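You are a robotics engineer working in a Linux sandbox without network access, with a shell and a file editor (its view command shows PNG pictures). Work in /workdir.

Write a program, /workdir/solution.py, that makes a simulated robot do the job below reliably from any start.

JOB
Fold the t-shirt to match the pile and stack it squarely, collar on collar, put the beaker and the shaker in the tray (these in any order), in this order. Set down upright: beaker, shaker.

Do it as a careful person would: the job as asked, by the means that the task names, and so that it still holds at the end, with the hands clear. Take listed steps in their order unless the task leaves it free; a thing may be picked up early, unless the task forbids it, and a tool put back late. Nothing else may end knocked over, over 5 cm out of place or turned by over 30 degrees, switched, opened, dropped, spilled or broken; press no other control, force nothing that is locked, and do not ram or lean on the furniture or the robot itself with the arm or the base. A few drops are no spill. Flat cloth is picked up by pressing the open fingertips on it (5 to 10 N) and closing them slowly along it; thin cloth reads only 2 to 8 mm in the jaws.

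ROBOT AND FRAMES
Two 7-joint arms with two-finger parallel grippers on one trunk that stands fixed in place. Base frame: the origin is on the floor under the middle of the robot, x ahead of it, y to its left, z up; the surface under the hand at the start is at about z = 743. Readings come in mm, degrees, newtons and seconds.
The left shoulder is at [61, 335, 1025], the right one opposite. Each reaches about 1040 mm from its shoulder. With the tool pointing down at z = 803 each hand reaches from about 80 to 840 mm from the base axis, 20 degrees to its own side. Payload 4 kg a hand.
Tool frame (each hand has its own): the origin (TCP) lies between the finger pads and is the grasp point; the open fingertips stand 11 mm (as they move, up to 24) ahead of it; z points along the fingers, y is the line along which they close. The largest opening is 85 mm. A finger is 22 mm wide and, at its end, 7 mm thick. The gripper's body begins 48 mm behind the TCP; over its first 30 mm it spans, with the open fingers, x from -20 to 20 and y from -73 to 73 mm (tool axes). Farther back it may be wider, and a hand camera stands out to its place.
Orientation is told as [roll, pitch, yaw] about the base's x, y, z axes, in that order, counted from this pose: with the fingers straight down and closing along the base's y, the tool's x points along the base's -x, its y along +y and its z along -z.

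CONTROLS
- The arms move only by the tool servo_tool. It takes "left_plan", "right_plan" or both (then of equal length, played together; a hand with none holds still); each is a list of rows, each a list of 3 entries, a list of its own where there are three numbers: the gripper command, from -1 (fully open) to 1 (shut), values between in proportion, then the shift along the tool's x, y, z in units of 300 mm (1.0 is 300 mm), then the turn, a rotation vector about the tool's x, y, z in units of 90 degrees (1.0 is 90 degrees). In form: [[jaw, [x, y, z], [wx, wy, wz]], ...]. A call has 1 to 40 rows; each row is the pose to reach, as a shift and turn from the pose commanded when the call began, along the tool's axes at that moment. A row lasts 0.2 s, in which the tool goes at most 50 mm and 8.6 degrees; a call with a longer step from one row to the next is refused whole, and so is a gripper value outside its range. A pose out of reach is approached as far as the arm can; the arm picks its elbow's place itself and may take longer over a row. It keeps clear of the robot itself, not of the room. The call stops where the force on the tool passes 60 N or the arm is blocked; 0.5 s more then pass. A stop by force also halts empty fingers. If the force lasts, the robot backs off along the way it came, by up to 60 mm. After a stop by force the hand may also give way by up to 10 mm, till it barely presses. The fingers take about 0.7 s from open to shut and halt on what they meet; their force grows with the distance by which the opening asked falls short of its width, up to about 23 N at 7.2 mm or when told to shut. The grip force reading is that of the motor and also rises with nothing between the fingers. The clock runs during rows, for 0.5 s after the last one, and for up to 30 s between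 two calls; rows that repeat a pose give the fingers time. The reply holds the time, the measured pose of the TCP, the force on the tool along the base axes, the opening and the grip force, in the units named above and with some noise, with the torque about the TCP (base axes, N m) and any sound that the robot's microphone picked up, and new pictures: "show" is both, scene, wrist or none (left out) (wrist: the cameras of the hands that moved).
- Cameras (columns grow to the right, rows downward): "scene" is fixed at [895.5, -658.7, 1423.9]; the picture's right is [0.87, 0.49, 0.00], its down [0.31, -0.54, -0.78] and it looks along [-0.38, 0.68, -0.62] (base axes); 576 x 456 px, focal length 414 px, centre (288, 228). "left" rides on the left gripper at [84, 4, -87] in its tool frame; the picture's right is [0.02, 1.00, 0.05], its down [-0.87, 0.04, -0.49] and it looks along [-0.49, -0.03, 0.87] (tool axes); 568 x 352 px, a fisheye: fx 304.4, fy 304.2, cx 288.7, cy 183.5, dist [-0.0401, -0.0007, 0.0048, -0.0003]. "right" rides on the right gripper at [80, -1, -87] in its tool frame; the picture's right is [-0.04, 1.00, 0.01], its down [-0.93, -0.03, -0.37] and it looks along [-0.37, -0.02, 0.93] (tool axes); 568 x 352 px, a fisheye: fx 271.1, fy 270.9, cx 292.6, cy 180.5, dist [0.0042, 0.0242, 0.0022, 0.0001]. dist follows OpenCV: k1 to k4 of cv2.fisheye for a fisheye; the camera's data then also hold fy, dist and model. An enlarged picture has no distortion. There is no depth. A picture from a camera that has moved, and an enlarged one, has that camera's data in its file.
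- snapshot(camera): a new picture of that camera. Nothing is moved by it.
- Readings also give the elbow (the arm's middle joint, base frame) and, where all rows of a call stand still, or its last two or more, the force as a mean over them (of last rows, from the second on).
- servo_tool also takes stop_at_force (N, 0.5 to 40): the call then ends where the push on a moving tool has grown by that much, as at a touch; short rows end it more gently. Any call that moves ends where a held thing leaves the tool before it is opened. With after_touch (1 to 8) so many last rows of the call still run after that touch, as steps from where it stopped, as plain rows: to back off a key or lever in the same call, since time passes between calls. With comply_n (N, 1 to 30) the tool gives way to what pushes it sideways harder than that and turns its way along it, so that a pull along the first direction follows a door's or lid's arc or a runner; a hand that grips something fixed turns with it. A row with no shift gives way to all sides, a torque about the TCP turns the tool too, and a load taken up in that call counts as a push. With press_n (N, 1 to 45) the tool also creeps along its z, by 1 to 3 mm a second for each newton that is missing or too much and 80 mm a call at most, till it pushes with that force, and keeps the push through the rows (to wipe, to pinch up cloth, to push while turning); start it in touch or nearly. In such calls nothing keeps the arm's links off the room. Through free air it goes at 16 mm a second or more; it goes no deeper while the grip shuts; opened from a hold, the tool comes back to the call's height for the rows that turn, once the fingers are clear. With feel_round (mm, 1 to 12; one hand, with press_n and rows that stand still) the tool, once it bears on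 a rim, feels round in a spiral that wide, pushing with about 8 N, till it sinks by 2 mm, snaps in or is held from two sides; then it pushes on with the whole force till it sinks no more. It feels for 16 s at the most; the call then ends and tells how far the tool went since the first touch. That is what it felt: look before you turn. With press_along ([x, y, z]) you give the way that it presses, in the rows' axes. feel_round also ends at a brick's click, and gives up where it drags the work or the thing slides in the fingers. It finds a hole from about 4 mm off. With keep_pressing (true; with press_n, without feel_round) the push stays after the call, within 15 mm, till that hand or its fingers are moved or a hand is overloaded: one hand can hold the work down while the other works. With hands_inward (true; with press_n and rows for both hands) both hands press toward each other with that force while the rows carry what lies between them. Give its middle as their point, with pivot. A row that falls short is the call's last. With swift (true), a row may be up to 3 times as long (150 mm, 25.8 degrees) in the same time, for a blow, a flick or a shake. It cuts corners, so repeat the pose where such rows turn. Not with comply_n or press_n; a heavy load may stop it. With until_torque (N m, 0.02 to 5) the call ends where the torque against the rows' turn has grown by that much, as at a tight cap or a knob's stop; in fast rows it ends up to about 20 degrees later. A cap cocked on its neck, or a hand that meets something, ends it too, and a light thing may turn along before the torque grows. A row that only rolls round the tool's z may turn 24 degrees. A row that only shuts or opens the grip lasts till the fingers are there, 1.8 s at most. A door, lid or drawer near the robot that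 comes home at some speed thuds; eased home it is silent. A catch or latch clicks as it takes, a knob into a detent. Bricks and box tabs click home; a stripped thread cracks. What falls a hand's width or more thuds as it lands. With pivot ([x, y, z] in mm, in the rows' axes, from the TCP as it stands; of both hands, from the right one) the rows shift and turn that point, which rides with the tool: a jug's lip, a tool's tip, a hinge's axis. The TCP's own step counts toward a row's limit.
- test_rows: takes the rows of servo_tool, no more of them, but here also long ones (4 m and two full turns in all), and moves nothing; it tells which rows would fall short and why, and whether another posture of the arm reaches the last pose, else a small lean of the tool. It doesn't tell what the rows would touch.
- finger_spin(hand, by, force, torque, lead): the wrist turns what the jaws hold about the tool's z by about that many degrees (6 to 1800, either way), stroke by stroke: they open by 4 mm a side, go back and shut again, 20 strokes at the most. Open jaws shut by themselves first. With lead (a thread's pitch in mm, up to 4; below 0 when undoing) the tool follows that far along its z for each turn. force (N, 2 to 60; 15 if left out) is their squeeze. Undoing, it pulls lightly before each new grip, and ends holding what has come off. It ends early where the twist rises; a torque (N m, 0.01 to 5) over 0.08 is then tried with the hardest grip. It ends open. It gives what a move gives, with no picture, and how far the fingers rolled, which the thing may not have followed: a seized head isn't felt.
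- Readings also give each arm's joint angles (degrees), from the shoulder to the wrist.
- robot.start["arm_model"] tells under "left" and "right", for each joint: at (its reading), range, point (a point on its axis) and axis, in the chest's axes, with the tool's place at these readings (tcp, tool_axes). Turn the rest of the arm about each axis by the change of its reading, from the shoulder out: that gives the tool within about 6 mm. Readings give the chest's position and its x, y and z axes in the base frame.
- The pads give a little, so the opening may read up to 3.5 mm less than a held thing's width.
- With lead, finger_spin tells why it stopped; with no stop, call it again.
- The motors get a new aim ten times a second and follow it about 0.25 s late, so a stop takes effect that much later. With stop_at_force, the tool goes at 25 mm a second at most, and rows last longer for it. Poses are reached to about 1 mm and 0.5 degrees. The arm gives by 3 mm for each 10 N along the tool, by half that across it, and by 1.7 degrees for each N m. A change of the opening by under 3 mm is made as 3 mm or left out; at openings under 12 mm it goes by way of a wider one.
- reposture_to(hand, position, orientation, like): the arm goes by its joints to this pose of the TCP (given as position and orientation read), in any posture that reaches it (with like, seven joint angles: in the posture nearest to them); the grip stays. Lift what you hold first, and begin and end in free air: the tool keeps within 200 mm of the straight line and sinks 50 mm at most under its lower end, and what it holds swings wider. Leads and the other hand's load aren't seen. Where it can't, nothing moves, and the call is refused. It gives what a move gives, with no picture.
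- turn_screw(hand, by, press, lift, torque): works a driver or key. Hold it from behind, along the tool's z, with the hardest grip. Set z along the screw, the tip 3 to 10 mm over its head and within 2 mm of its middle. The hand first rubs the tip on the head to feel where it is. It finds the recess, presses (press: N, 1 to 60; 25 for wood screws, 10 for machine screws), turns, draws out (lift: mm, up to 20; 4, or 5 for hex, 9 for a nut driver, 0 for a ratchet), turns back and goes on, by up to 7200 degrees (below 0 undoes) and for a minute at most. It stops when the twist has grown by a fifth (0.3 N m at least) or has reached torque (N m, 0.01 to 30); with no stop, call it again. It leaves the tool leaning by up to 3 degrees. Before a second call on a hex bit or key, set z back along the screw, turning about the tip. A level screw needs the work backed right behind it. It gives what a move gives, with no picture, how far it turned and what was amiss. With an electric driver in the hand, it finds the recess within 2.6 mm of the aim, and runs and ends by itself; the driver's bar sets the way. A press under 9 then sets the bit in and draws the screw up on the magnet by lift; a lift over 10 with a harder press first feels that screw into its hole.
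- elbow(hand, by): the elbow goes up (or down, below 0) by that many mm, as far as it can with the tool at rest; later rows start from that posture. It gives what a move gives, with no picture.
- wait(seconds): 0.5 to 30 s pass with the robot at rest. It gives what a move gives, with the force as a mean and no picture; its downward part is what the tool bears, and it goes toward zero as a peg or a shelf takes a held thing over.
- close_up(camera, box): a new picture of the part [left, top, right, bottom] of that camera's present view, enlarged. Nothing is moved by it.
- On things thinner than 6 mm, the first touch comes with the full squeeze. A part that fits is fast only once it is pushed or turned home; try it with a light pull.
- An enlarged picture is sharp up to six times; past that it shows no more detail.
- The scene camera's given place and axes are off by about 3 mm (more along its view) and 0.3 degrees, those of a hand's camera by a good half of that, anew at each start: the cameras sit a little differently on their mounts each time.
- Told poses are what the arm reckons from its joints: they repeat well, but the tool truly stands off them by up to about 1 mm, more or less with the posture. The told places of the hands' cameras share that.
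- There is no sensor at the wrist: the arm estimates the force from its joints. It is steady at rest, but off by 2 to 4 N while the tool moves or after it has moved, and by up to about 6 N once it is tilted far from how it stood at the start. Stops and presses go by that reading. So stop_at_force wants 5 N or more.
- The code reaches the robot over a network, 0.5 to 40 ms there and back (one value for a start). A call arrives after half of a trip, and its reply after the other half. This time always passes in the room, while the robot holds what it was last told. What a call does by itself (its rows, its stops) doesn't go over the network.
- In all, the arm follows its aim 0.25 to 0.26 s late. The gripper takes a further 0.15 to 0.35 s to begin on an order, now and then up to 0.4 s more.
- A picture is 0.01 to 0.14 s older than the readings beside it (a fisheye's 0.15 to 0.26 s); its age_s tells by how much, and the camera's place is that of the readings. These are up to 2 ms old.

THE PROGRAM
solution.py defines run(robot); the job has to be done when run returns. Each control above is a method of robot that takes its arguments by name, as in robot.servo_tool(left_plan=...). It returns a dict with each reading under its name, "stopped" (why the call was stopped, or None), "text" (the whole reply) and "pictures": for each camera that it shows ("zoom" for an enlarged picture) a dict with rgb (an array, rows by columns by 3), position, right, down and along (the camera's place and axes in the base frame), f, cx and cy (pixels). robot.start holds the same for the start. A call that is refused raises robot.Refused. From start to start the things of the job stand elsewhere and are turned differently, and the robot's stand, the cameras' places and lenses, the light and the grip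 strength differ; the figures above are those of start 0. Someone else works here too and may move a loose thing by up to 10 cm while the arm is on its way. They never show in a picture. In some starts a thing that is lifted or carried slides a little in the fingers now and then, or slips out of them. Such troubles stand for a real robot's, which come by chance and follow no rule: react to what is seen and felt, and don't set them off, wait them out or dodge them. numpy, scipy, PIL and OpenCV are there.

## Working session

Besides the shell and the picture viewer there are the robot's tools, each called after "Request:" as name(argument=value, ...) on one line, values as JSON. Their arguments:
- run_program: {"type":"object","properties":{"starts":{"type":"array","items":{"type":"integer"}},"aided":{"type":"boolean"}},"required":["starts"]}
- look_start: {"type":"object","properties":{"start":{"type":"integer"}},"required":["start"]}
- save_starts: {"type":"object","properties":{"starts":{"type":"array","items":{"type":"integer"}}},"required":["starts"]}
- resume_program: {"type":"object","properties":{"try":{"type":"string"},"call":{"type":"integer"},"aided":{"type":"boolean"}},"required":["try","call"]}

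Start 0 reads:
time: 0.0
left_position: [437.8, 432.2, 1078.1]
left_orientation: [0.0, 0.0, 0.0]
left_force: [0.0, 0.0, 0.0]
left_torque: [0.0, 0.0, 0.0]
left_finger_gap: 85.1
left_grasp_force: 0.0
left_joint angles: [14.5, 12.1, 37.8, 89.1, -7.5, 81.4, -156.3]
left_elbow: [151.2, 313.0, 1435.0]
right_position: [455.9, -61.2, 1110.5]
right_orientation: [0.0, -0.2, 0.0]
right_force: [0.0, 0.0, 0.0]
right_torque: [0.0, 0.0, 0.0]
right_finger_gap: 85.1
right_grasp_force: 0.0
right_joint angles: [20.5, 24.7, -23.5, 65.1, 9.7, 91.8, 138.4]
right_elbow: [224.9, -275.0, 1408.0]
chest position: [-0.0, -0.1, 1024.7]
chest axes: [[1.0, -0.0001, 0.0], [0.0001, 1.0, 0.0], [0.0, 0.0, 1.0]]
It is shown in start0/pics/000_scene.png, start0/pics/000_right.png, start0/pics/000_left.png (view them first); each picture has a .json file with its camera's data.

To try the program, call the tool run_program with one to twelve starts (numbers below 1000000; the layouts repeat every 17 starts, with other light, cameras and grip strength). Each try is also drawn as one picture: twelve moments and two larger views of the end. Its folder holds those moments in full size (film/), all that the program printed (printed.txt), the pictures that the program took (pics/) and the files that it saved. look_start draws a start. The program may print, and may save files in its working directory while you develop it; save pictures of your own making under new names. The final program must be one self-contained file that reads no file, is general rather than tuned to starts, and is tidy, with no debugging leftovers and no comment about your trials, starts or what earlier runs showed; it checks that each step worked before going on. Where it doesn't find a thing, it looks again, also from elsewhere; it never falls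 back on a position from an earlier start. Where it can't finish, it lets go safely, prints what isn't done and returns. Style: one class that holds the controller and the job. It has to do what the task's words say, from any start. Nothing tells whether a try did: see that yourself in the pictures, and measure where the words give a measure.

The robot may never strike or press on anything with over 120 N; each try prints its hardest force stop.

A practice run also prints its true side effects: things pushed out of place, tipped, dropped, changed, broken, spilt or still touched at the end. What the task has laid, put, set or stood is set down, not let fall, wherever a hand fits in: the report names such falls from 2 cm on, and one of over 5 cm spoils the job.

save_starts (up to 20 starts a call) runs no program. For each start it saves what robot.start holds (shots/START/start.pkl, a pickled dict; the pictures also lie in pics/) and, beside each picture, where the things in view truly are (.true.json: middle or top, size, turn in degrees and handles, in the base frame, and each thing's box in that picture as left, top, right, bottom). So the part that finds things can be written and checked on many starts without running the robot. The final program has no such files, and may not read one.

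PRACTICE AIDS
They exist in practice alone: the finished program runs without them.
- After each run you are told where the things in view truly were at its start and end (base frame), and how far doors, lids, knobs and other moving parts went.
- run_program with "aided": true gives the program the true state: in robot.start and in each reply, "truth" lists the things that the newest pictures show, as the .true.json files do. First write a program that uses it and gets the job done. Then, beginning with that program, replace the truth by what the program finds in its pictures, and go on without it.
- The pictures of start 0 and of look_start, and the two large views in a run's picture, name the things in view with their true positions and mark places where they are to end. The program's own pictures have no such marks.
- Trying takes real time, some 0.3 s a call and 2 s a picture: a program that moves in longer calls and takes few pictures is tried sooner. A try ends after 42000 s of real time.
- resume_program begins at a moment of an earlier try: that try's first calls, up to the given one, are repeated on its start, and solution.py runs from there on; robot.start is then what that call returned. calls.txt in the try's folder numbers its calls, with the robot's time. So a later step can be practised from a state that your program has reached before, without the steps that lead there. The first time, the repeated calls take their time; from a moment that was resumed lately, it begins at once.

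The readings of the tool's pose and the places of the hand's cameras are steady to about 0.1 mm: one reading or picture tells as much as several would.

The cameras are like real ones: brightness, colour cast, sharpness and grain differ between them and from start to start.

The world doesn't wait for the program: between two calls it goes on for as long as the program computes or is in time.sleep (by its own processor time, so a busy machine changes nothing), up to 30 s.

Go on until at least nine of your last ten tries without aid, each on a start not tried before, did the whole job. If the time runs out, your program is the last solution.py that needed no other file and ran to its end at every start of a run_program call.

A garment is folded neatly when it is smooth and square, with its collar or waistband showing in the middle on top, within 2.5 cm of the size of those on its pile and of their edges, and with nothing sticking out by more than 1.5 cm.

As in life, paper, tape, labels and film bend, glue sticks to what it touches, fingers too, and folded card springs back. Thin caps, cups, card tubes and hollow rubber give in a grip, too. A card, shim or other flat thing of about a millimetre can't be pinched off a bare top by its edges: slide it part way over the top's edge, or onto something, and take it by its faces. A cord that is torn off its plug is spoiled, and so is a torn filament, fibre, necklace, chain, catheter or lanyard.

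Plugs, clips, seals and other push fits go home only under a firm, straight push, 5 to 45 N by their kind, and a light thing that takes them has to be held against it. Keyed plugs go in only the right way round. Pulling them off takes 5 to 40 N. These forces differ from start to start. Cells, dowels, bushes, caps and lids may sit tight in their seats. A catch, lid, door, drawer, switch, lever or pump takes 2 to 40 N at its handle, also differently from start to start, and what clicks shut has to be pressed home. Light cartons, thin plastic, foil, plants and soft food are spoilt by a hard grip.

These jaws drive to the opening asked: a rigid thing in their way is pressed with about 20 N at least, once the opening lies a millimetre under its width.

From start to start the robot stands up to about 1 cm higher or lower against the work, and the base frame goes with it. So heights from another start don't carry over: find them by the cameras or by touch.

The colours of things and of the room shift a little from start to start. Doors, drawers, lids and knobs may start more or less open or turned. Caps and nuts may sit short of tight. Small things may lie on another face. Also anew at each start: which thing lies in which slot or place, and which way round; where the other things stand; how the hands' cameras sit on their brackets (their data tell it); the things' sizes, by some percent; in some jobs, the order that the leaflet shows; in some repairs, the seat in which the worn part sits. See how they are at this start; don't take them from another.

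```bash
cd /workdir; ls -laR . | head -50; cat start0/pics/*.json; nproc; free -g; python3 -c "import cv2, scipy, numpy; print(cv2.__version__, scipy.__version__, numpy.__version__)"; pip list 2>/dev/null
```

```text
.:
total 16
drwxr-xr-x  4 agent agent 4096 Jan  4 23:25 .
drwxr-xr-x 22 root  root  4096 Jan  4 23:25 ..
drwxr-xr-x  2 agent agent 4096 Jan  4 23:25 pics
drwxr-xr-x  3 agent agent 4096 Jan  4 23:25 start0

./pics:
total 8
drwxr-xr-x 2 agent agent 4096 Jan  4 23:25 .
drwxr-xr-x 4 agent agent 4096 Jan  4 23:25 ..

./start0:
total 12
drwxr-xr-x 3 agent agent 4096 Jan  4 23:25 .
drwxr-xr-x 4 agent agent 4096 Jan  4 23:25 ..
drwxr-xr-x 2 agent agent 4096 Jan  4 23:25 pics

./start0/pics:
total 836
drwxr-xr-x 2 agent agent   4096 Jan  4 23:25 .
drwxr-xr-x 3 agent agent   4096 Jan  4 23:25 ..
-rw-r--r-- 1 agent agent    276 Jan  1  1970 000_left.json
-rw-r--r-- 1 agent agent 235909 Jan  1  1970 000_left.png
-rw-r--r-- 1 agent agent    272 Jan  1  1970 000_right.json
-rw-r--r-- 1 agent agent 244964 Jan  1  1970 000_right.png
-rw-r--r-- 1 agent agent    196 Jan  1  1970 000_scene.json
-rw-r--r-- 1 agent agent 349233 Jan  1  1970 000_scene.png
{"position": [354.9, 436.8, 1164.6], "right": [-0.0235, 0.9987, -0.0446], "down": [0.8717, 0.0424, 0.4883], "along": [0.4896, -0.0275, -0.8715], "f": 304.4, "cx": 288.7, "cy": 183.5, "fy": 304.2, "dist": [-0.0401, -0.0007, 0.0048, -0.0003], "model": "fisheye", "age_s": 0.243}{"position": [375.0, -60.6, 1197.1], "right": [0.037, 0.9993, -0.0091], "down": [0.9261, -0.0309, 0.3759], "along": [0.3754, -0.0223, -0.9266], "f": 271.1, "cx": 292.6, "cy": 180.5, "fy": 270.9, "dist": [0.0042, 0.0242, 0.0022, 0.0001], "model": "fisheye", "age_s": 0.229}{"position": [895.5, -658.7, 1423.9], "right": [0.8716, 0.4902, 0.0], "down": [0.3056,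 -0.5434, -0.7819], "along": [-0.3833, 0.6815, -0.6235], "f": 414.4, "cx": 288.0, "cy": 228.0, "age_s": 0.045}2
               total        used        free      shared  buff/cache   available
Mem:               3           0           3           0           0           3
Swap:              0           0           0
4.12.0 1.16.1 2.3.5
```

View /workdir/start0/pics/000_scene.png

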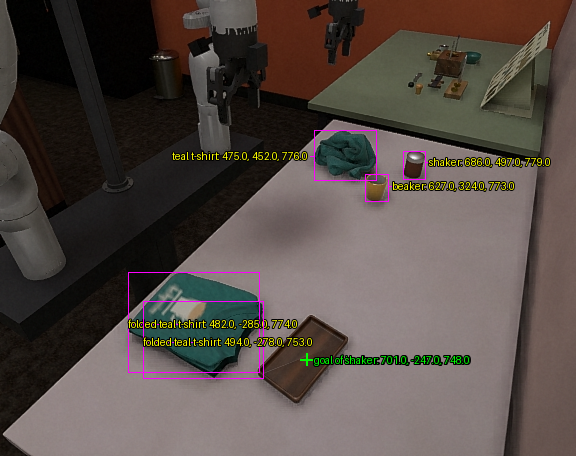

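View /workdir/start0/pics/000_right.png

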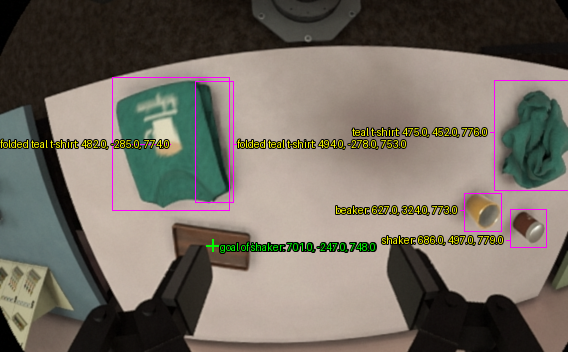

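View /workdir/start0/pics/000_left.png

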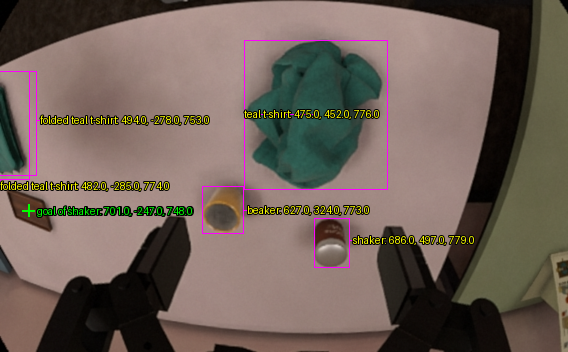

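Request:
save_starts(starts=[0,1,2,3,4,5,6,7,8,9,10,11,12,13,14,15,16])

```text
shots/0: start.pkl, pics/000_scene.true.json, pics/000_right.true.json, pics/000_left.true.json
shots/1: start.pkl, pics/000_scene.true.json, pics/000_right.true.json, pics/000_left.true.json
shots/2: start.pkl, pics/000_scene.true.json, pics/000_right.true.json, pics/000_left.true.json
shots/3: start.pkl, pics/000_scene.true.json, pics/000_right.true.json, pics/000_left.true.json
shots/4: start.pkl, pics/000_scene.true.json, pics/000_right.true.json, pics/000_left.true.json
shots/5: start.pkl, pics/000_scene.true.json, pics/000_right.true.json, pics/000_left.true.json
shots/6: start.pkl, pics/000_scene.true.json, pics/000_right.true.json, pics/000_left.true.json
shots/7: start.pkl, pics/000_scene.true.json, pics/000_right.true.json, pics/000_left.true.json
shots/8: start.pkl, pics/000_scene.true.json, pics/000_right.true.json, pics/000_left.true.json
shots/9: start.pkl, pics/000_scene.true.json, pics/000_right.true.json, pics/000_left.true.json
shots/10: start.pkl, pics/000_scene.true.json, pics/000_right.true.json, pics/000_left.true.json
shots/11: start.pkl, pics/000_scene.true.json, pics/000_right.true.json, pics/000_left.true.json
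shots/12: start.pkl, pics/000_scene.true.json, pics/000_right.true.json, pics/000_left.true.json
shots/13: start.pkl, pics/000_scene.true.json, pics/000_right.true.json, pics/000_left.true.json
shots/14: start.pkl, pics/000_scene.true.json, pics/000_right.true.json, pics/000_left.true.json
shots/15: start.pkl, pics/000_scene.true.json, pics/000_right.true.json, pics/000_left.true.json
shots/16: start.pkl, pics/000_scene.true.json, pics/000_right.true.json, pics/000_left.true.json
```

```bash
cd /workdir; ls shots/0 shots/0/pics; cat shots/0/pics/000_scene.true.json; echo; python3 -c "
import pickle
s=pickle.load(open('shots/0/start.pkl','rb'))
for k,v in s.items():
    if k!='pictures': print(k,':',v)
    else:
        for c,p in v.items(): print(c,{a:(b if a!='rgb' else b.shape) for a,b in p.items()})
"
python3 -c "
import pkgutil
print(sorted(m.name for m in pkgutil.iter_modules() if 'site-packages' in str(m.module_finder) or 'dist-packages' in str(m.module_finder)))
"; which gcc g++ cc clang tcc rustc go as ld; python3 --version; lscpu | head -40
```

```text
shots/0:
pics
start.pkl

shots/0/pics:
000_left.json
000_left.png
000_left.true.json
000_right.json
000_right.png
000_right.true.json
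000_scene.json
000_scene.png
000_scene.true.json
{"time_s": 0.0, "things": [{"name": "teal t-shirt", "centre": [475.0, 452.0, 776.0], "corners": [[378.0, 435.0, 745.0], [539.0, 373.0, 763.0], [573.0, 453.0, 785.0], [425.0, 550.0, 752.0]], "top_z": 852.0, "own_corners": [[474.0, 404.0, 744.0], [449.0, 466.0, 744.0], [413.0, 526.0, 744.0], [535.0, 402.0, 744.0]], "lies_open": 0.18, "neck": [453.0, 483.0, 795.0], "box": [314, 130, 376, 180]}, {"name": "beaker", "centre": [627.0, 324.0, 773.0], "size": [59.0, 58.0, 59.0], "yaw": -146.0, "tilt": 0, "foot_top_z": [743.0, 802.0], "box": [365, 174, 388, 201]}, {"name": "tray", "top": [701.0, -247.0, 748.0], "size": [152.0, 81.0], "yaw": -99.0}, {"name": "shaker", "centre": [686.0, 497.0, 779.0], "size": [53.0, 53.0, 73.0], "yaw": -111.0, "tilt": 0, "foot_top_z": [743.0, 816.0], "box": [403, 151, 425, 179]}, {"name": "folded teal t-shirt", "centre": [482.0, -285.0, 774.0], "size": [189.0, 229.0, 21.0], "yaw": -84.0, "tilt": 0, "foot_top_z": [764.0, 784.0], "box": [128, 272, 259, 372]}, {"name": "folded teal t-shirt", "centre": [494.0, -278.0, 753.0], "size": [189.0, 229.0, 21.0], "yaw": -87.0, "tilt": 0, "foot_top_z": [740.0, 765.0], "box": [143, 301, 263, 378]}]}
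stopped : None
text : time: 0.0
left_position: [437.8, 432.2, 1078.1]
left_orientation: [0.0, 0.0, 0.0]
left_force: [0.0, 0.0, 0.0]
left_torque: [0.0, 0.0, 0.0]
left_finger_gap: 85.1
left_grasp_force: 0.0
left_joint angles: [14.5, 12.1, 37.8, 89.1, -7.5, 81.4, -156.3]
left_elbow: [151.2, 313.0, 1435.0]
right_position: [455.9, -61.2, 1110.5]
right_orientation: [0.0, -0.2, 0.0]
right_force: [0.0, 0.0, 0.0]
right_torque: [0.0, 0.0, 0.0]
right_finger_gap: 85.1
right_grasp_force: 0.0
right_joint angles: [20.5, 24.7, -23.5, 65.1, 9.7, 91.8, 138.4]
right_elbow: [224.9, -275.0, 1408.0]
chest position: [-0.0, -0.1, 1024.7]
chest axes: [[1.0, -0.0001, 0.0], [0.0001, 1.0, 0.0], [0.0, 0.0, 1.0]]
time : 0.0
left_position : [437.8, 432.2, 1078.1]
left_orientation : [0.0, 0.0, 0.0]
left_force : [0.0, 0.0, 0.0]
left_torque : [0.0, 0.0, 0.0]
left_finger_gap : 85.1
left_grasp_force : 0.0
left_joint angles : [14.5, 12.1, 37.8, 89.1, -7.5, 81.4, -156.3]
left_elbow : [151.2, 313.0, 1435.0]
right_position : [455.9, -61.2, 1110.5]
right_orientation : [0.0, -0.2, 0.0]
right_force : [0.0, 0.0, 0.0]
right_torque : [0.0, 0.0, 0.0]
right_finger_gap : 85.1
right_grasp_force : 0.0
right_joint angles : [20.5, 24.7, -23.5, 65.1, 9.7, 91.8, 138.4]
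right_elbow : [224.9, -275.0, 1408.0]
chest position : [-0.0, -0.1, 1024.7]
chest axes : [[1.0, -0.0001, 0.0], [0.0001, 1.0, 0.0], [0.0, 0.0, 1.0]]
scene {'position': array([ 895.5, -658.7, 1423.9]), 'right': array([0.8716, 0.4902, 0.    ]), 'down': array([ 0.3056, -0.5434, -0.7819]), 'along': array([-0.3833,  0.6815, -0.6235]), 'f': 414.4, 'cx': 288.0, 'cy': 228.0, 'age_s': 0.045, 'rgb': (456, 576, 3)}
right {'position': array([ 375. ,  -60.6, 1197.1]), 'right': array([ 0.037 ,  0.9993, -0.0091]), 'down': array([ 0.9261, -0.0309,  0.3759]), 'along': array([ 0.3754, -0.0223, -0.9266]), 'f': 271.1, 'cx': 292.6, 'cy': 180.5, 'fy': 270.9, 'dist': array([0.0042, 0.0242, 0.0022, 0.0001]), 'model': 'fisheye', 'age_s': 0.229, 'rgb': (352, 568, 3)}
left {'position': array([ 354.9,  436.8, 1164.6]), 'right': array([-0.0235,  0.9987, -0.0446]), 'down': array([0.8717, 0.0424, 0.4883]), 'along': array([ 0.4896, -0.0275, -0.8715]), 'f': 304.4, 'cx': 288.7, 'cy': 183.5, 'fy': 304.2, 'dist': array([-0.0401, -0.0007,  0.0048, -0.0003]), 'model': 'fisheye', 'age_s': 0.243, 'rgb': (352, 568, 3)}
arm_model : {'left': {'at': [14.52, 12.07, 37.76, 89.08, -7.47, 81.39, -156.26], 'range': [[-175.0, 175.0], [-126.0, 126.0], [-175.0, 175.0], [2.0, 145.0], [-175.0, 175.0], [-117.0, 117.0], [-175.0, 175.0]], 'point': [[60.0, 330.0, -128.4], [61.3, 335.2, 0.0], [105.5, 330.3, 205.7], [150.6, 313.5, 410.6], [341.6, 390.6, 378.6], [437.6, 432.6, 362.8], [437.7, 432.4, 195.3]], 'axis': [[0.0, 0.0, -1.0], [0.2508, 0.968, 0.0], [0.2025, -0.0525, 0.9779], [-0.3815, 0.9155, 0.1281], [0.9051, 0.3981, -0.1497], [-0.4027, 0.9154, -0.0005], [0.0003, -0.0004, -1.0]], 'slides': [False, False, False, False, False, False, False], 'tcp': [437.7, 432.3, 53.3], 'tool_axes': [[-1.0, -0.0002, -0.0003], [-0.0002, 1.0,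 -0.0004], [0.0003, -0.0004, -1.0]]}, 'right': {'at': [20.47, 24.72, -23.47, 65.11, 9.7, 91.84, 138.37], 'range': [[-175.0, 175.0], [-126.0, 126.0], [-175.0, 175.0], [2.0, 145.0], [-175.0, 175.0], [-117.0, 117.0], [-175.0, 175.0]], 'point': [[60.0, -330.0, -128.4], [61.9, -335.0, 0.0], [146.5, -310.2, 191.1], [224.7, -274.8, 383.3], [376.2, -131.7, 391.5], [455.2, -61.2, 395.1], [455.5, -61.1, 227.7]], 'axis': [[0.0, 0.0, 1.0], [-0.3497, 0.9369, 0.0], [-0.3918, -0.1462, -0.9084], [-0.6596, 0.7329, 0.1665], [-0.7467, -0.6643, -0.0343], [-0.6646, 0.7472, -0.002], [-0.0029, 0.0, 1.0]], 'slides': [False, False, False, False, False, False, False], 'tcp': [456.0, -61.1, 85.6], 'tool_axes': [[-1.0, -0.0004, -0.0029], [-0.0004, 1.0, 0.0], [0.0029, 0.0, -1.0]]}}
['OpenGL', 'PIL', 'absl', 'etils', 'fsspec', 'glfw', 'importlib_resources', 'mujoco', 'numpy', 'scipy', 'typing_extensions', 'zipp']
Python 3.13.15which: no gcc in (/usr/local/sbin:/usr/local/bin:/usr/sbin:/usr/bin:/sbin:/bin)
which: no g++ in (/usr/local/sbin:/usr/local/bin:/usr/sbin:/usr/bin:/sbin:/bin)
which: no cc in (/usr/local/sbin:/usr/local/bin:/usr/sbin:/usr/bin:/sbin:/bin)
which: no clang in (/usr/local/sbin:/usr/local/bin:/usr/sbin:/usr/bin:/sbin:/bin)
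which: no tcc in (/usr/local/sbin:/usr/local/bin:/usr/sbin:/usr/bin:/sbin:/bin)
which: no rustc in (/usr/local/sbin:/usr/local/bin:/usr/sbin:/usr/bin:/sbin:/bin)
which: no go in (/usr/local/sbin:/usr/local/bin:/usr/sbin:/usr/bin:/sbin:/bin)
which: no as in (/usr/local/sbin:/usr/local/bin:/usr/sbin:/usr/bin:/sbin:/bin)
which: no ld in (/usr/local/sbin:/usr/local/bin:/usr/sbin:/usr/bin:/sbin:/bin)
bash: lscpu: command not found
```

```bash
cd /workdir; mkdir -p v; cat > mont.py <<'E'
import pickle,numpy as np,cv2,sys
def mont(ims,cols,fn,scale=1,labels=None):
    ims=[cv2.resize(i,None,fx=scale,fy=scale,interpolation=cv2.INTER_AREA if scale<1 else cv2.INTER_CUBIC) if scale!=1 else i.copy() for i in ims]
    h=max(i.shape[0] for i in ims);w=max(i.shape[1] for i in ims)
    rows=(len(ims)+cols-1)//cols
    M=np.zeros((rows*h,cols*w,3),np.uint8)
    for k,i in enumerate(ims):
        if i.ndim==2:i=np.dstack([i]*3)
        i=np.ascontiguousarray(i)
        if labels: cv2.putText(i,str(labels[k]),(4,16),0,0.55,(255,255,0),2)
        M[k//cols*h:k//cols*h+i.shape[0],k%cols*w:k%cols*w+i.shape[1]]=i
    cv2.imwrite(fn,M[...,::-1])
if __name__=='__main__':
    S=[pickle.load(open(f'shots/{i}/start.pkl','rb')) for i in range(17)]
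    mont([s['pictures']['scene']['rgb'] for s in S[:9]],3,'v/a.png',1,list(range(9)))
    mont([s['pictures']['scene']['rgb'] for s in S[9:]],3,'v/b.png',1,list(range(9,17)))
E
python3 mont.py
```

```text
(no output)
```

View /workdir/v/a.png

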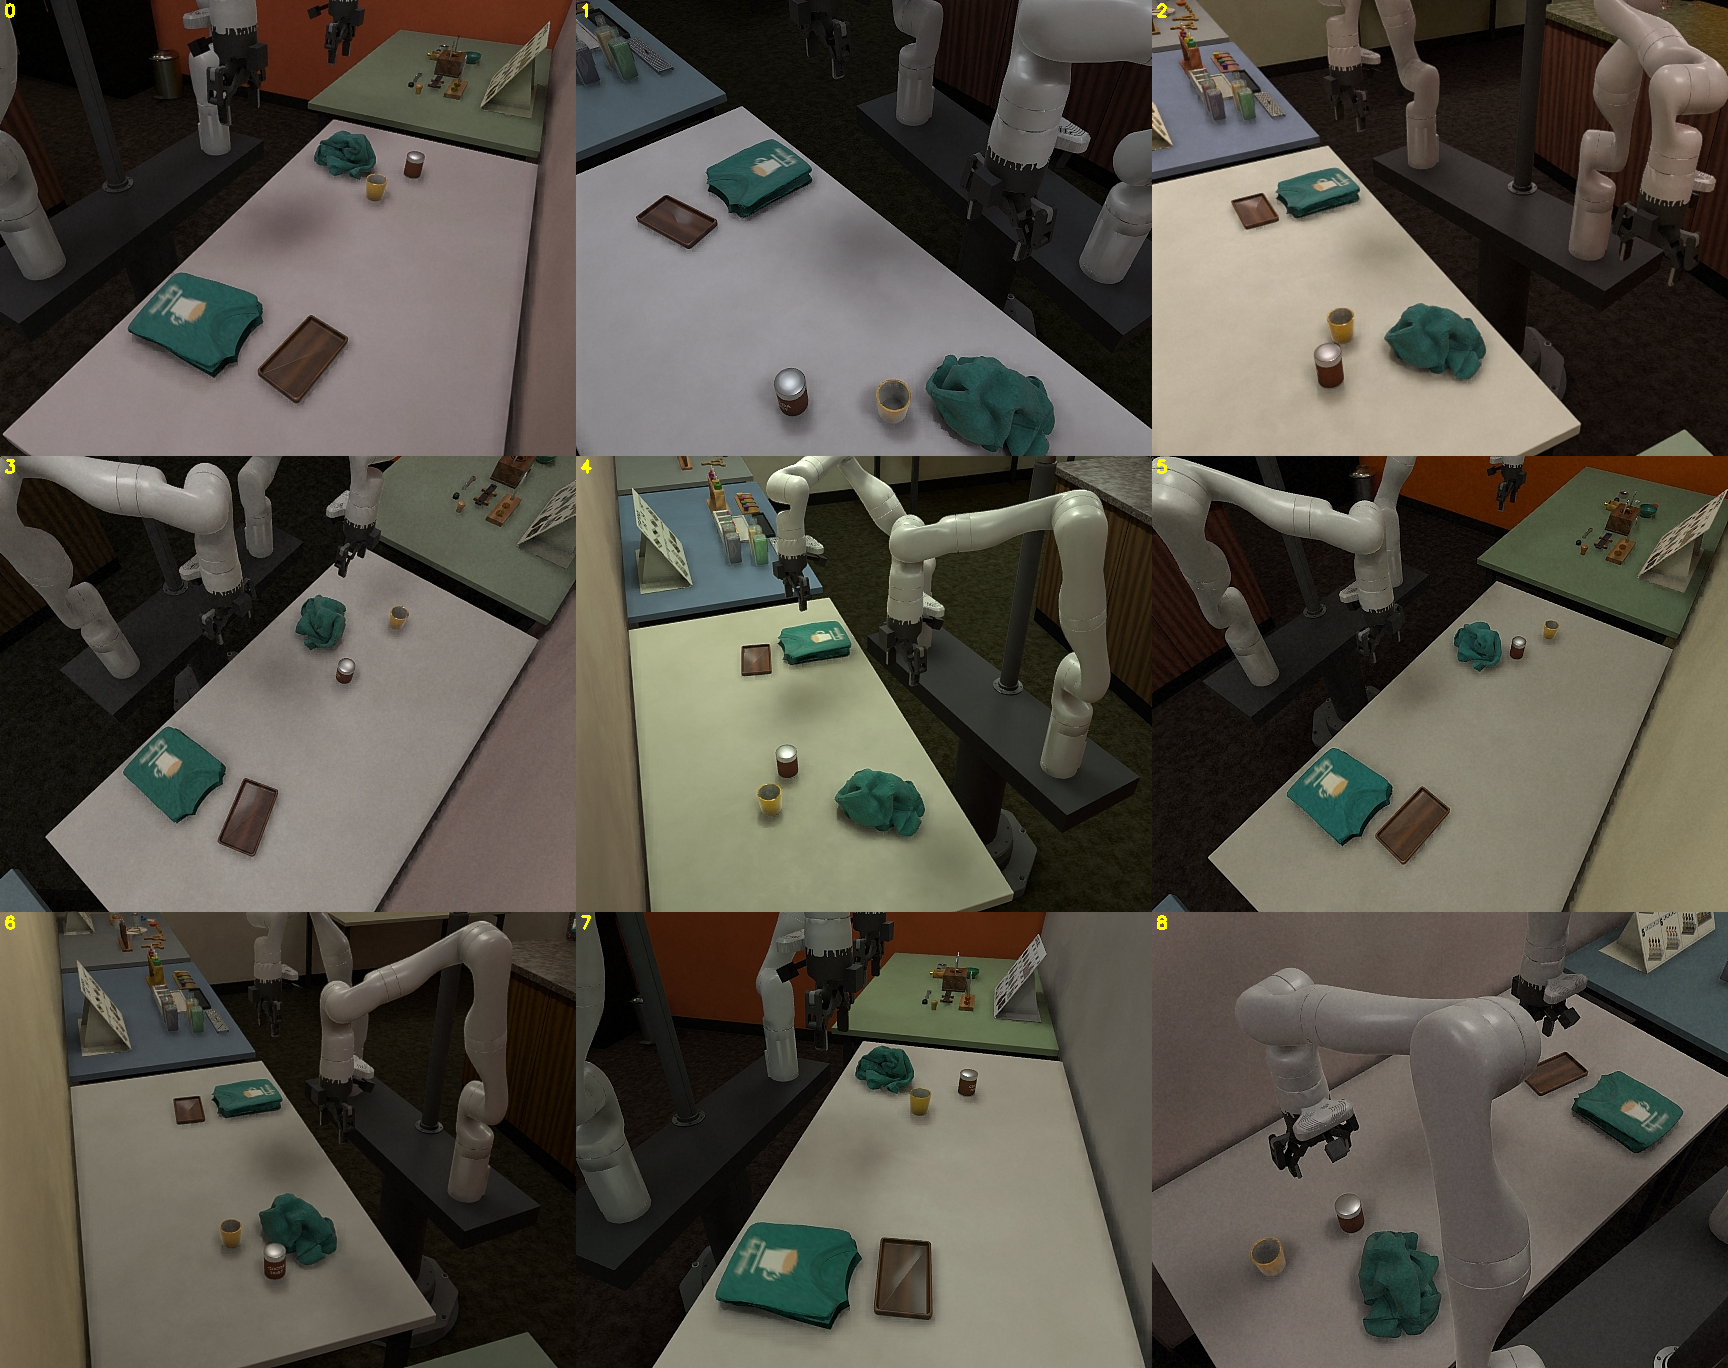

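View /workdir/v/b.png

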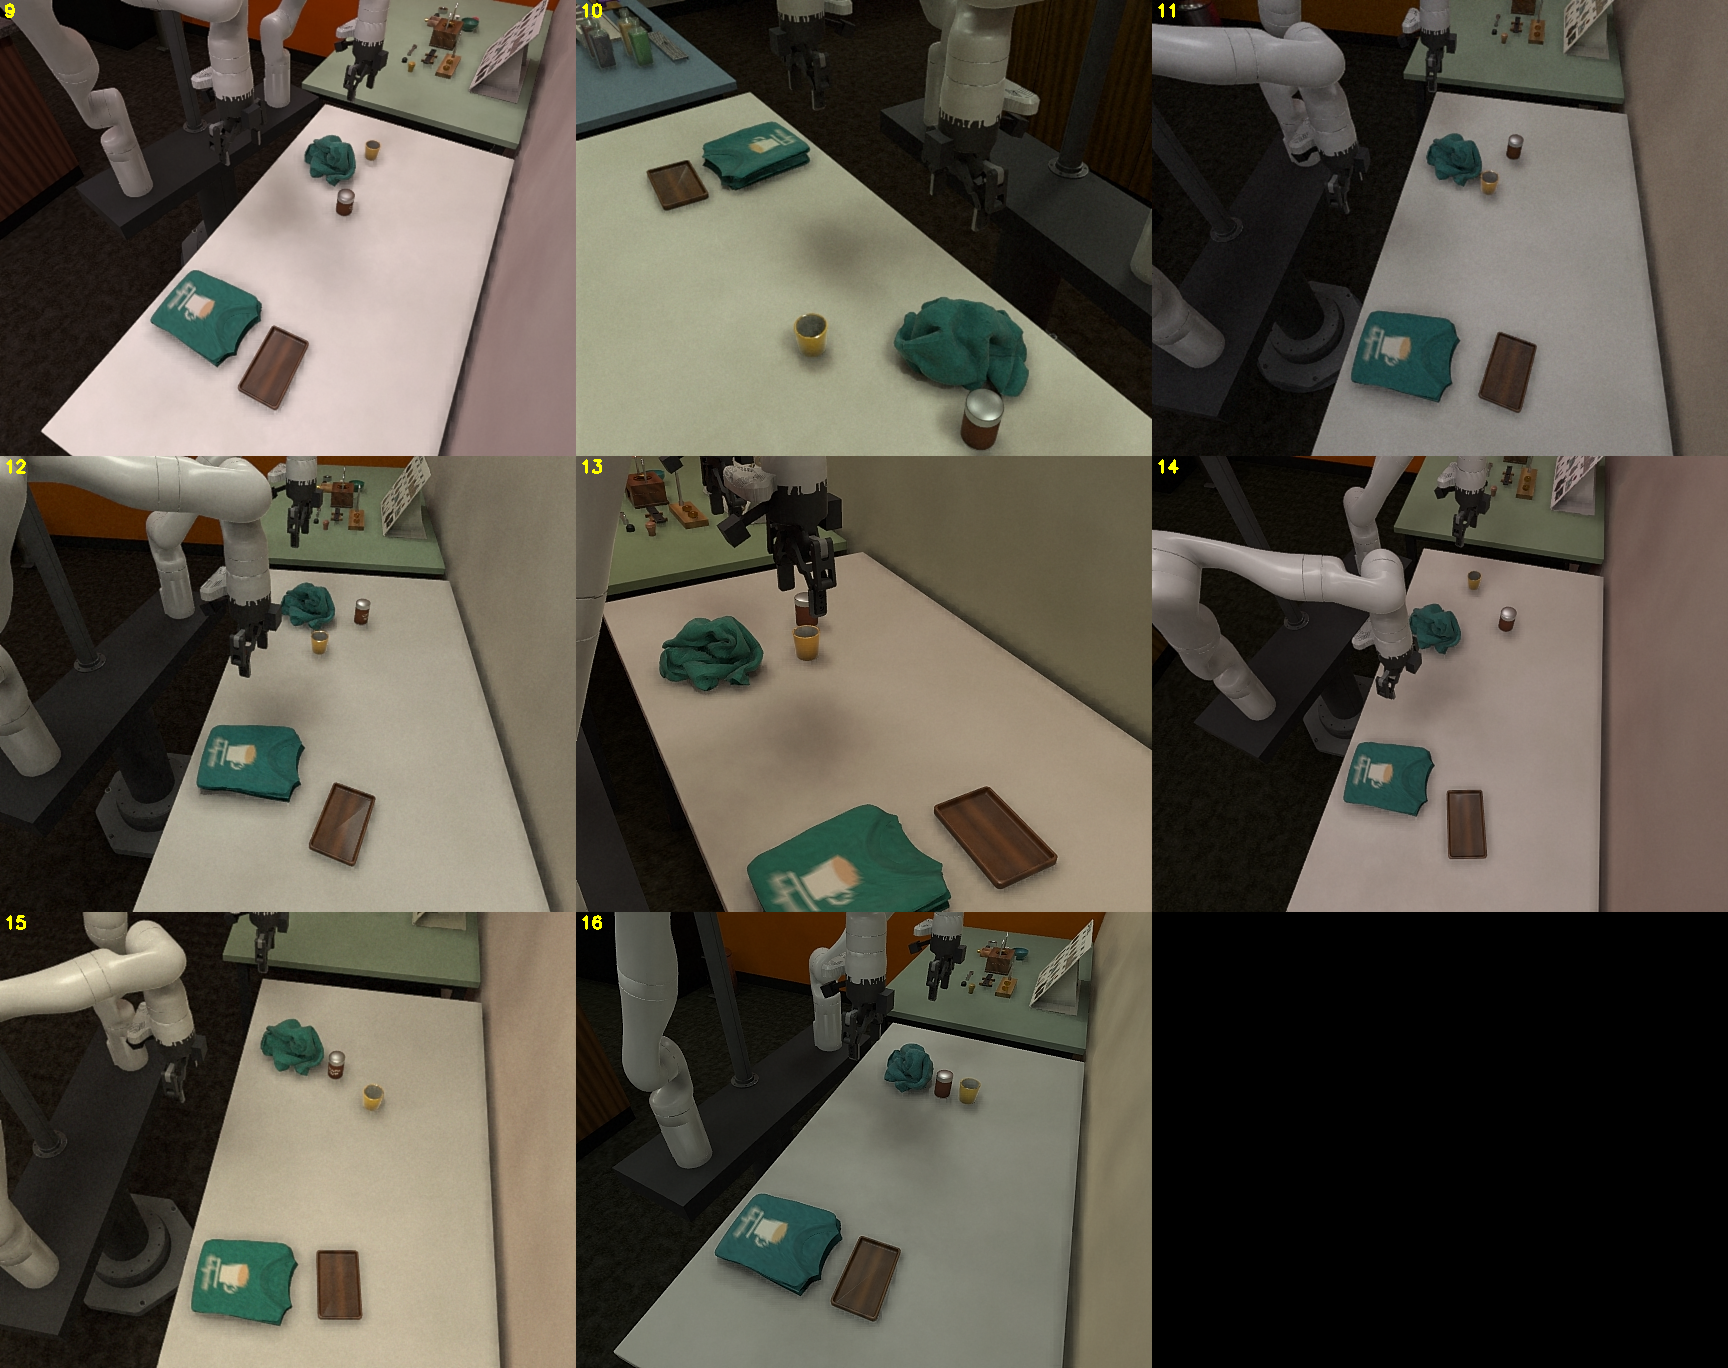

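```bash
cd /workdir; python3 -c "
import json,pickle
for i in range(17):
    T={}
    for c in ['scene','left','right']:
        for t in json.load(open(f'shots/{i}/pics/000_{c}.true.json'))['things']:
            T[(t['name'],tuple(t.get('centre',t.get('top'))))]=t
    s=pickle.load(open(f'shots/{i}/start.pkl','rb'))
    o=f'{i} cam {s[\"pictures\"][\"scene\"][\"position\"].astype(int)} f{s[\"pictures\"][\"scene\"][\"f\"]:.0f} '
    for (n,c),t in T.items():
        c=[int(x) for x in c]
        if n=='teal t-shirt': o+=f'\n   shirt{c} top{t[\"top_z\"]:.0f} '
        else: o+=f'{n[:6]}{c}{[int(x) for x in t[\"size\"]]}{t[\"yaw\"]:.0f} '
    print(o.replace(', ',','))
"

```

```text
0 cam [ 895 -658 1423] f414 
   shirt[475,452,776] top852 beaker[627,324,773][59,58,59]-146 tray[701,-247,748][152,81]-99 shaker[686,497,779][53,53,73]-111 folded[482,-285,774][189,229,21]-84 folded[494,-278,753][189,229,21]-87 
1 cam [ 864  661 1584] f525 
   shirt[473,432,777] top852 beaker[609,349,771][55,54,55]33 tray[759,-273,748][151,80]-65 shaker[740,248,782][50,50,78]101 folded[545,-305,774][189,229,21]-81 folded[554,-299,753][189,229,21]-84 
2 cam [1212 1077 1669] f626 
   shirt[582,338,764] top840 beaker[707,174,760][58,57,58]42 tray[606,-423,736][148,83]-102 shaker[795,263,771][53,53,81]44 folded[424,-380,762][189,229,21]-99 folded[437,-377,741][189,229,21]-102 
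3 cam [ 850 -514 1749] f382 
   shirt[455,174,777] top853 beaker[641,331,772][58,57,58]57 tray[661,-432,748][156,85]-72 shaker[621,55,780][51,51,74]-51 folded[438,-470,774][189,229,21]-89 folded[448,-465,753][189,229,21]-92 
4 cam [1083 1092 1864] f626 
   shirt[533,222,774] top850 beaker[756,92,769][57,56,57]60 tray[545,-509,745][145,80]-112 shaker[669,-2,778][54,54,74]-35 folded[348,-492,772][189,229,21]-103 folded[358,-492,751][189,229,21]-105 tray[545,-509,748][158,93,15]-112 
5 cam [1003 -661 1659] f368 
   shirt[579,180,778] top853 beaker[752,394,770][52,50,52]89 tray[766,-434,749][156,85]-96 shaker[701,236,780][48,48,72]171 folded[569,-484,775][189,229,21]-90 folded[579,-481,754][189,229,21]-93 tray[766,-434,752][170,99,16]-96 
6 cam [1083 1385 1784] f626 
   shirt[556,302,772] top848 beaker[715,256,766][54,53,54]-9 tray[617,-420,744][148,81]-102 shaker[659,397,776][51,51,75]170 folded[418,-400,770][189,229,21]-95 folded[428,-397,749][189,229,21]-98 
7 cam [ 770 -750 1392] f426 
   shirt[377,420,778] top854 beaker[536,270,775][61,59,61]18 tray[665,-284,750][145,83]-75 shaker[641,426,781][52,52,73]69 folded[477,-355,776][189,229,21]-78 folded[488,-346,755][189,229,21]-81 
8 cam [ -45  507 1721] f538 
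   shirt[377,296,770] top845 beaker[563,474,766][59,58,59]26 tray[621,-367,741][149,84]-97 shaker[552,297,775][54,54,77]108 tray[621,-367,744][162,98,15]-97 folded[412,-407,767][189,229,21]-84 folded[421,-403,746][189,229,21]-86 
9 cam [1007 -679 1593] f384 
   shirt[448,167,764] top840 beaker[526,297,757][52,51,53]75 tray[774,-459,736][152,84]-75 shaker[607,30,768][51,51,73]117 folded[572,-479,762][189,229,21]-78 folded[582,-474,741][189,229,21]-80 
10 cam [ 924  721 1473] f580 
   shirt[489,294,769] top845 beaker[685,161,762][52,51,53]124 tray[736,-396,741][144,85]-92 shaker[556,420,775][51,51,78]-83 folded[545,-409,767][189,229,21]-83 folded[556,-402,746][189,229,21]-86 tray[736,-396,744][157,99,15]-92 
11 cam [ 667 -565 1654] f396 
   shirt[545,381,772] top848 beaker[667,288,767][56,55,57]90 tray[766,-261,743][146,83]-101 shaker[734,458,776][49,49,74]163 folded[533,-265,770][189,229,21]-90 folded[543,-261,749][189,229,21]-93 
12 cam [ 788 -699 1516] f412 
   shirt[475,448,777] top853 beaker[566,268,770][53,52,54]-37 tray[763,-264,748][145,81]-95 shaker[656,459,783][47,47,79]65 folded[535,-189,775][189,229,21]-76 folded[545,-182,753][189,229,21]-79 tray[763,-264,751][158,94,15]-95 
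13 cam [ 130 -787 1402] f626 
   shirt[424,287,777] top853 beaker[611,234,772][56,55,56]33 tray[606,-349,749][146,86]-94 shaker[674,361,780][51,51,71]-138 folded[390,-325,775][189,229,21]-89 folded[403,-319,754][189,229,21]-91 tray[606,-349,751][159,100,15]-94 
14 cam [ 791 -551 1773] f371 
   shirt[412,173,782] top858 beaker[445,434,775][53,51,53]93 tray[776,-359,754][155,84]-62 shaker[626,306,788][54,54,78]-155 folded[539,-346,780][189,229,21]-72 folded[549,-336,759][189,229,21]-74 tray[776,-359,756][169,97,15]-62 
15 cam [ 711 -682 1982] f552 
   shirt[521,445,775] top850 beaker[775,289,770][56,55,57]6 tray[750,-243,746][147,85]-80 shaker[661,382,781][47,47,80]-11 
16 cam [ 802 -761 1488] f398 
   shirt[399,292,774] top850 beaker[608,256,771][60,59,61]132 tray[620,-410,745][145,80]-82 shaker[530,246,780][50,50,78]-142 folded[425,-431,772][189,229,21]-82 folded[436,-424,751][189,229,21]-84 
```

View /workdir/v/a.png

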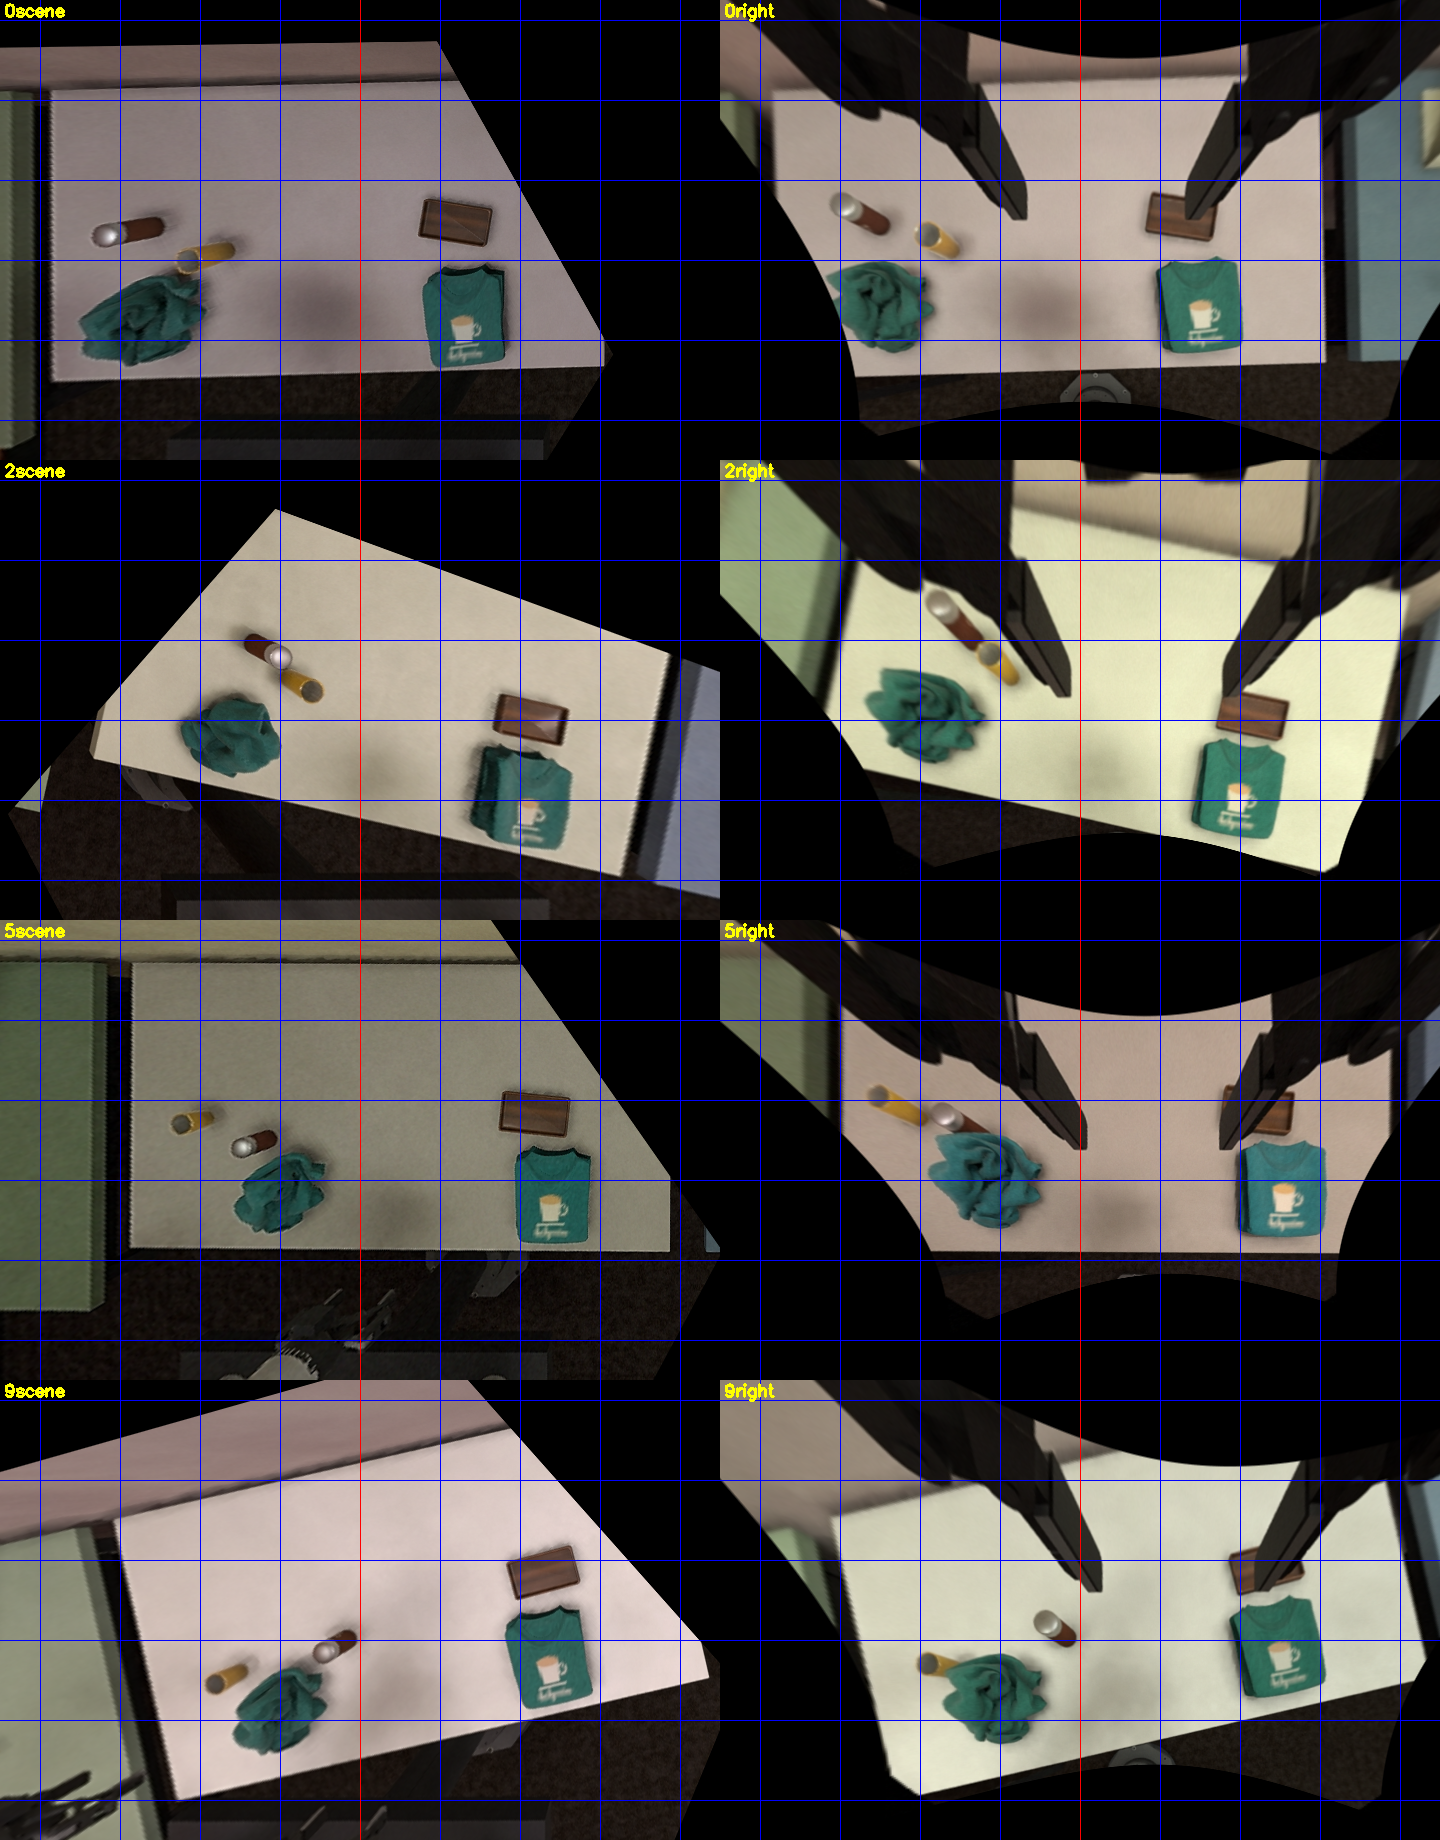

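```bash
cd /workdir; python3 -c "
import json,numpy as np
for i in range(17):
    for c in ['left','scene']:
        t=[t for t in json.load(open(f'shots/{i}/pics/000_{c}.true.json'))['things'] if t['name']=='teal t-shirt']
        if t: t=t[0];break
    print(i,(np.array(t['own_corners']+[t['neck']])-t['centre']).astype(int).tolist(),t['lies_open'])
"
cat > solution.py <<'E'
import numpy as np, time, pickle
from scipy.spatial.transform import Rotation as Rot
R0=np.diag([-1.,1,-1])
def ori(r=0,p=0,y=0): return Rot.from_euler('xyz',[r,p,y],degrees=True).as_matrix()@R0
class B:
    def __init__(s,robot):
        s.r=robot; s.last=robot.start; s.jaw={}; s.P={}; s.R={}
        for h in('left','right'):
            s.sync(h); s.jaw[h]=-1 if s.last[h+'_finger_gap']>20 else 1
    def sync(s,h):
        s.P[h]=np.array(s.last[h+'_position'],float); s.R[h]=ori(*s.last[h+'_orientation'])
    def move(s,step=45,turn=8,**kw):
        T={h:kw.pop(h) for h in('left','right') if h in kw}
        n=1;D={}
        for h,(p,R,j) in T.items():
            s.sync(h)
            p=s.P[h] if p is None else np.array(p,float); R=s.R[h] if R is None else R
            if j is not None: s.jaw[h]=j
            d=s.R[h].T@(p-s.P[h]); w=Rot.from_matrix(s.R[h].T@R).as_rotvec(degrees=True)
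            D[h]=(d,w); n=max(n,int(np.ceil(np.linalg.norm(d)/step)),int(np.ceil(np.linalg.norm(w)/turn)))
        for h,(d,w) in D.items():
            kw[h+'_plan']=[[s.jaw[h],(d*k/n/300).tolist(),(w*k/n/90).tolist()] for k in range(1,n+1)]
        return s.call('servo_tool',**kw)
    def call(s,name,**kw):
        t=time.time(); r=getattr(s.r,name)(**kw)
        if 'left_position' in r: s.last=r
        print(name,f'real {time.time()-t:.1f} t={r.get("time")}',r.get('stopped'),*[(r.get(h+'_position'),r.get(h+'_force'),r.get(h+'_finger_gap')) for h in('left','right')])
        for t in r.get('truth',[]) if isinstance(r.get('truth'),list) else []:
            if t['name']=='teal t-shirt': print('   ',t)
        return r
def run(robot):
    b=B(robot)
    print(type(robot.start['truth']), dir(robot))
    tr=robot.start['truth']
    sh=[t for t in tr if t['name']=='teal t-shirt'][0]
    c=np.array(sh['centre'])
    b.move(left=([c[0],c[1],900],ori(),-1))
    b.move(left=([c[0],c[1],815],None,None))
    b.move(left=(None,None,1),show='both')
    b.move(left=([c[0],c[1],1400],None,None),show='both')
    b.move(left=([500,150,1400],None,None),right=([450,-300,1100],ori(60,0,0),None),show='both')
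    print(b.call('wait',seconds=2)['text'])
    b.call('snapshot',camera='right')
    b.call('snapshot',camera='scene')
E
```

```text
0 [[-1, -48, -32], [-26, 14, -32], [-62, 74, -32], [60, -50, -32], [-22, 31, 19]] 0.18
1 [[-31, -37, -32], [-12, 27, -32], [-5, 97, -32], [16, -76, -33], [1, 38, 18]] 0.18
2 [[-29, -39, -32], [-13, 25, -32], [-8, 95, -32], [20, -76, -32], [0, 38, 19]] 0.19
3 [[-30, -38, -32], [-13, 26, -32], [-6, 96, -32], [18, -76, -33], [1, 38, 18]] 0.18
4 [[-21, -44, -32], [-19, 23, -32], [-28, 92, -32], [34, -70, -32], [-8, 37, 19]] 0.18
5 [[-16, -46, -32], [-21, 21, -32], [-38, 89, -32], [42, -66, -33], [-12, 36, 18]] 0.18
6 [[-35, -34, -32], [-9, 27, -32], [8, 96, -32], [7, -78, -32], [6, 37, 19]] 0.18
7 [[-9, -48, -32], [-23, 17, -32], [-48, 83, -32], [51, -60, -32], [-16, 34, 19]] 0.19
8 [[-5, -49, -32], [-25, 15, -32], [-57, 77, -32], [56, -55, -33], [-20, 32, 18]] 0.19
9 [[-6, -48, -31], [-24, 16, -32], [-54, 80, -31], [54, -56, -32], [-19, 33, 19]] 0.18
10 [[-17, -46, -32], [-20, 20, -32], [-35, 89, -31], [40, -67, -32], [-11, 36, 19]] 0.18
11 [[-23, -42, -32], [-17, 24, -32], [-23, 94, -32], [31, -71, -32], [-6, 38, 19]] 0.19
12 [[-14, -47, -32], [-21, 20, -32], [-41, 87, -32], [45, -64, -33], [-13, 36, 18]] 0.18
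13 [[-25, -42, -32], [-16, 24, -32], [-18, 94, -31], [27, -74, -32], [-4, 37, 19]] 0.19
14 [[-6, -48, -32], [-24, 16, -32], [-56, 79, -32], [55, -55, -32], [-19, 33, 19]] 0.19
15 [[-15, -46, -32], [-20, 20, -32], [-37, 89, -32], [42, -66, -33], [-11, 36, 18]] 0.18
16 [[-33, -36, -32], [-10, 27, -32], [2, 96, -32], [12, -77, -32], [4, 38, 19]] 0.18
```

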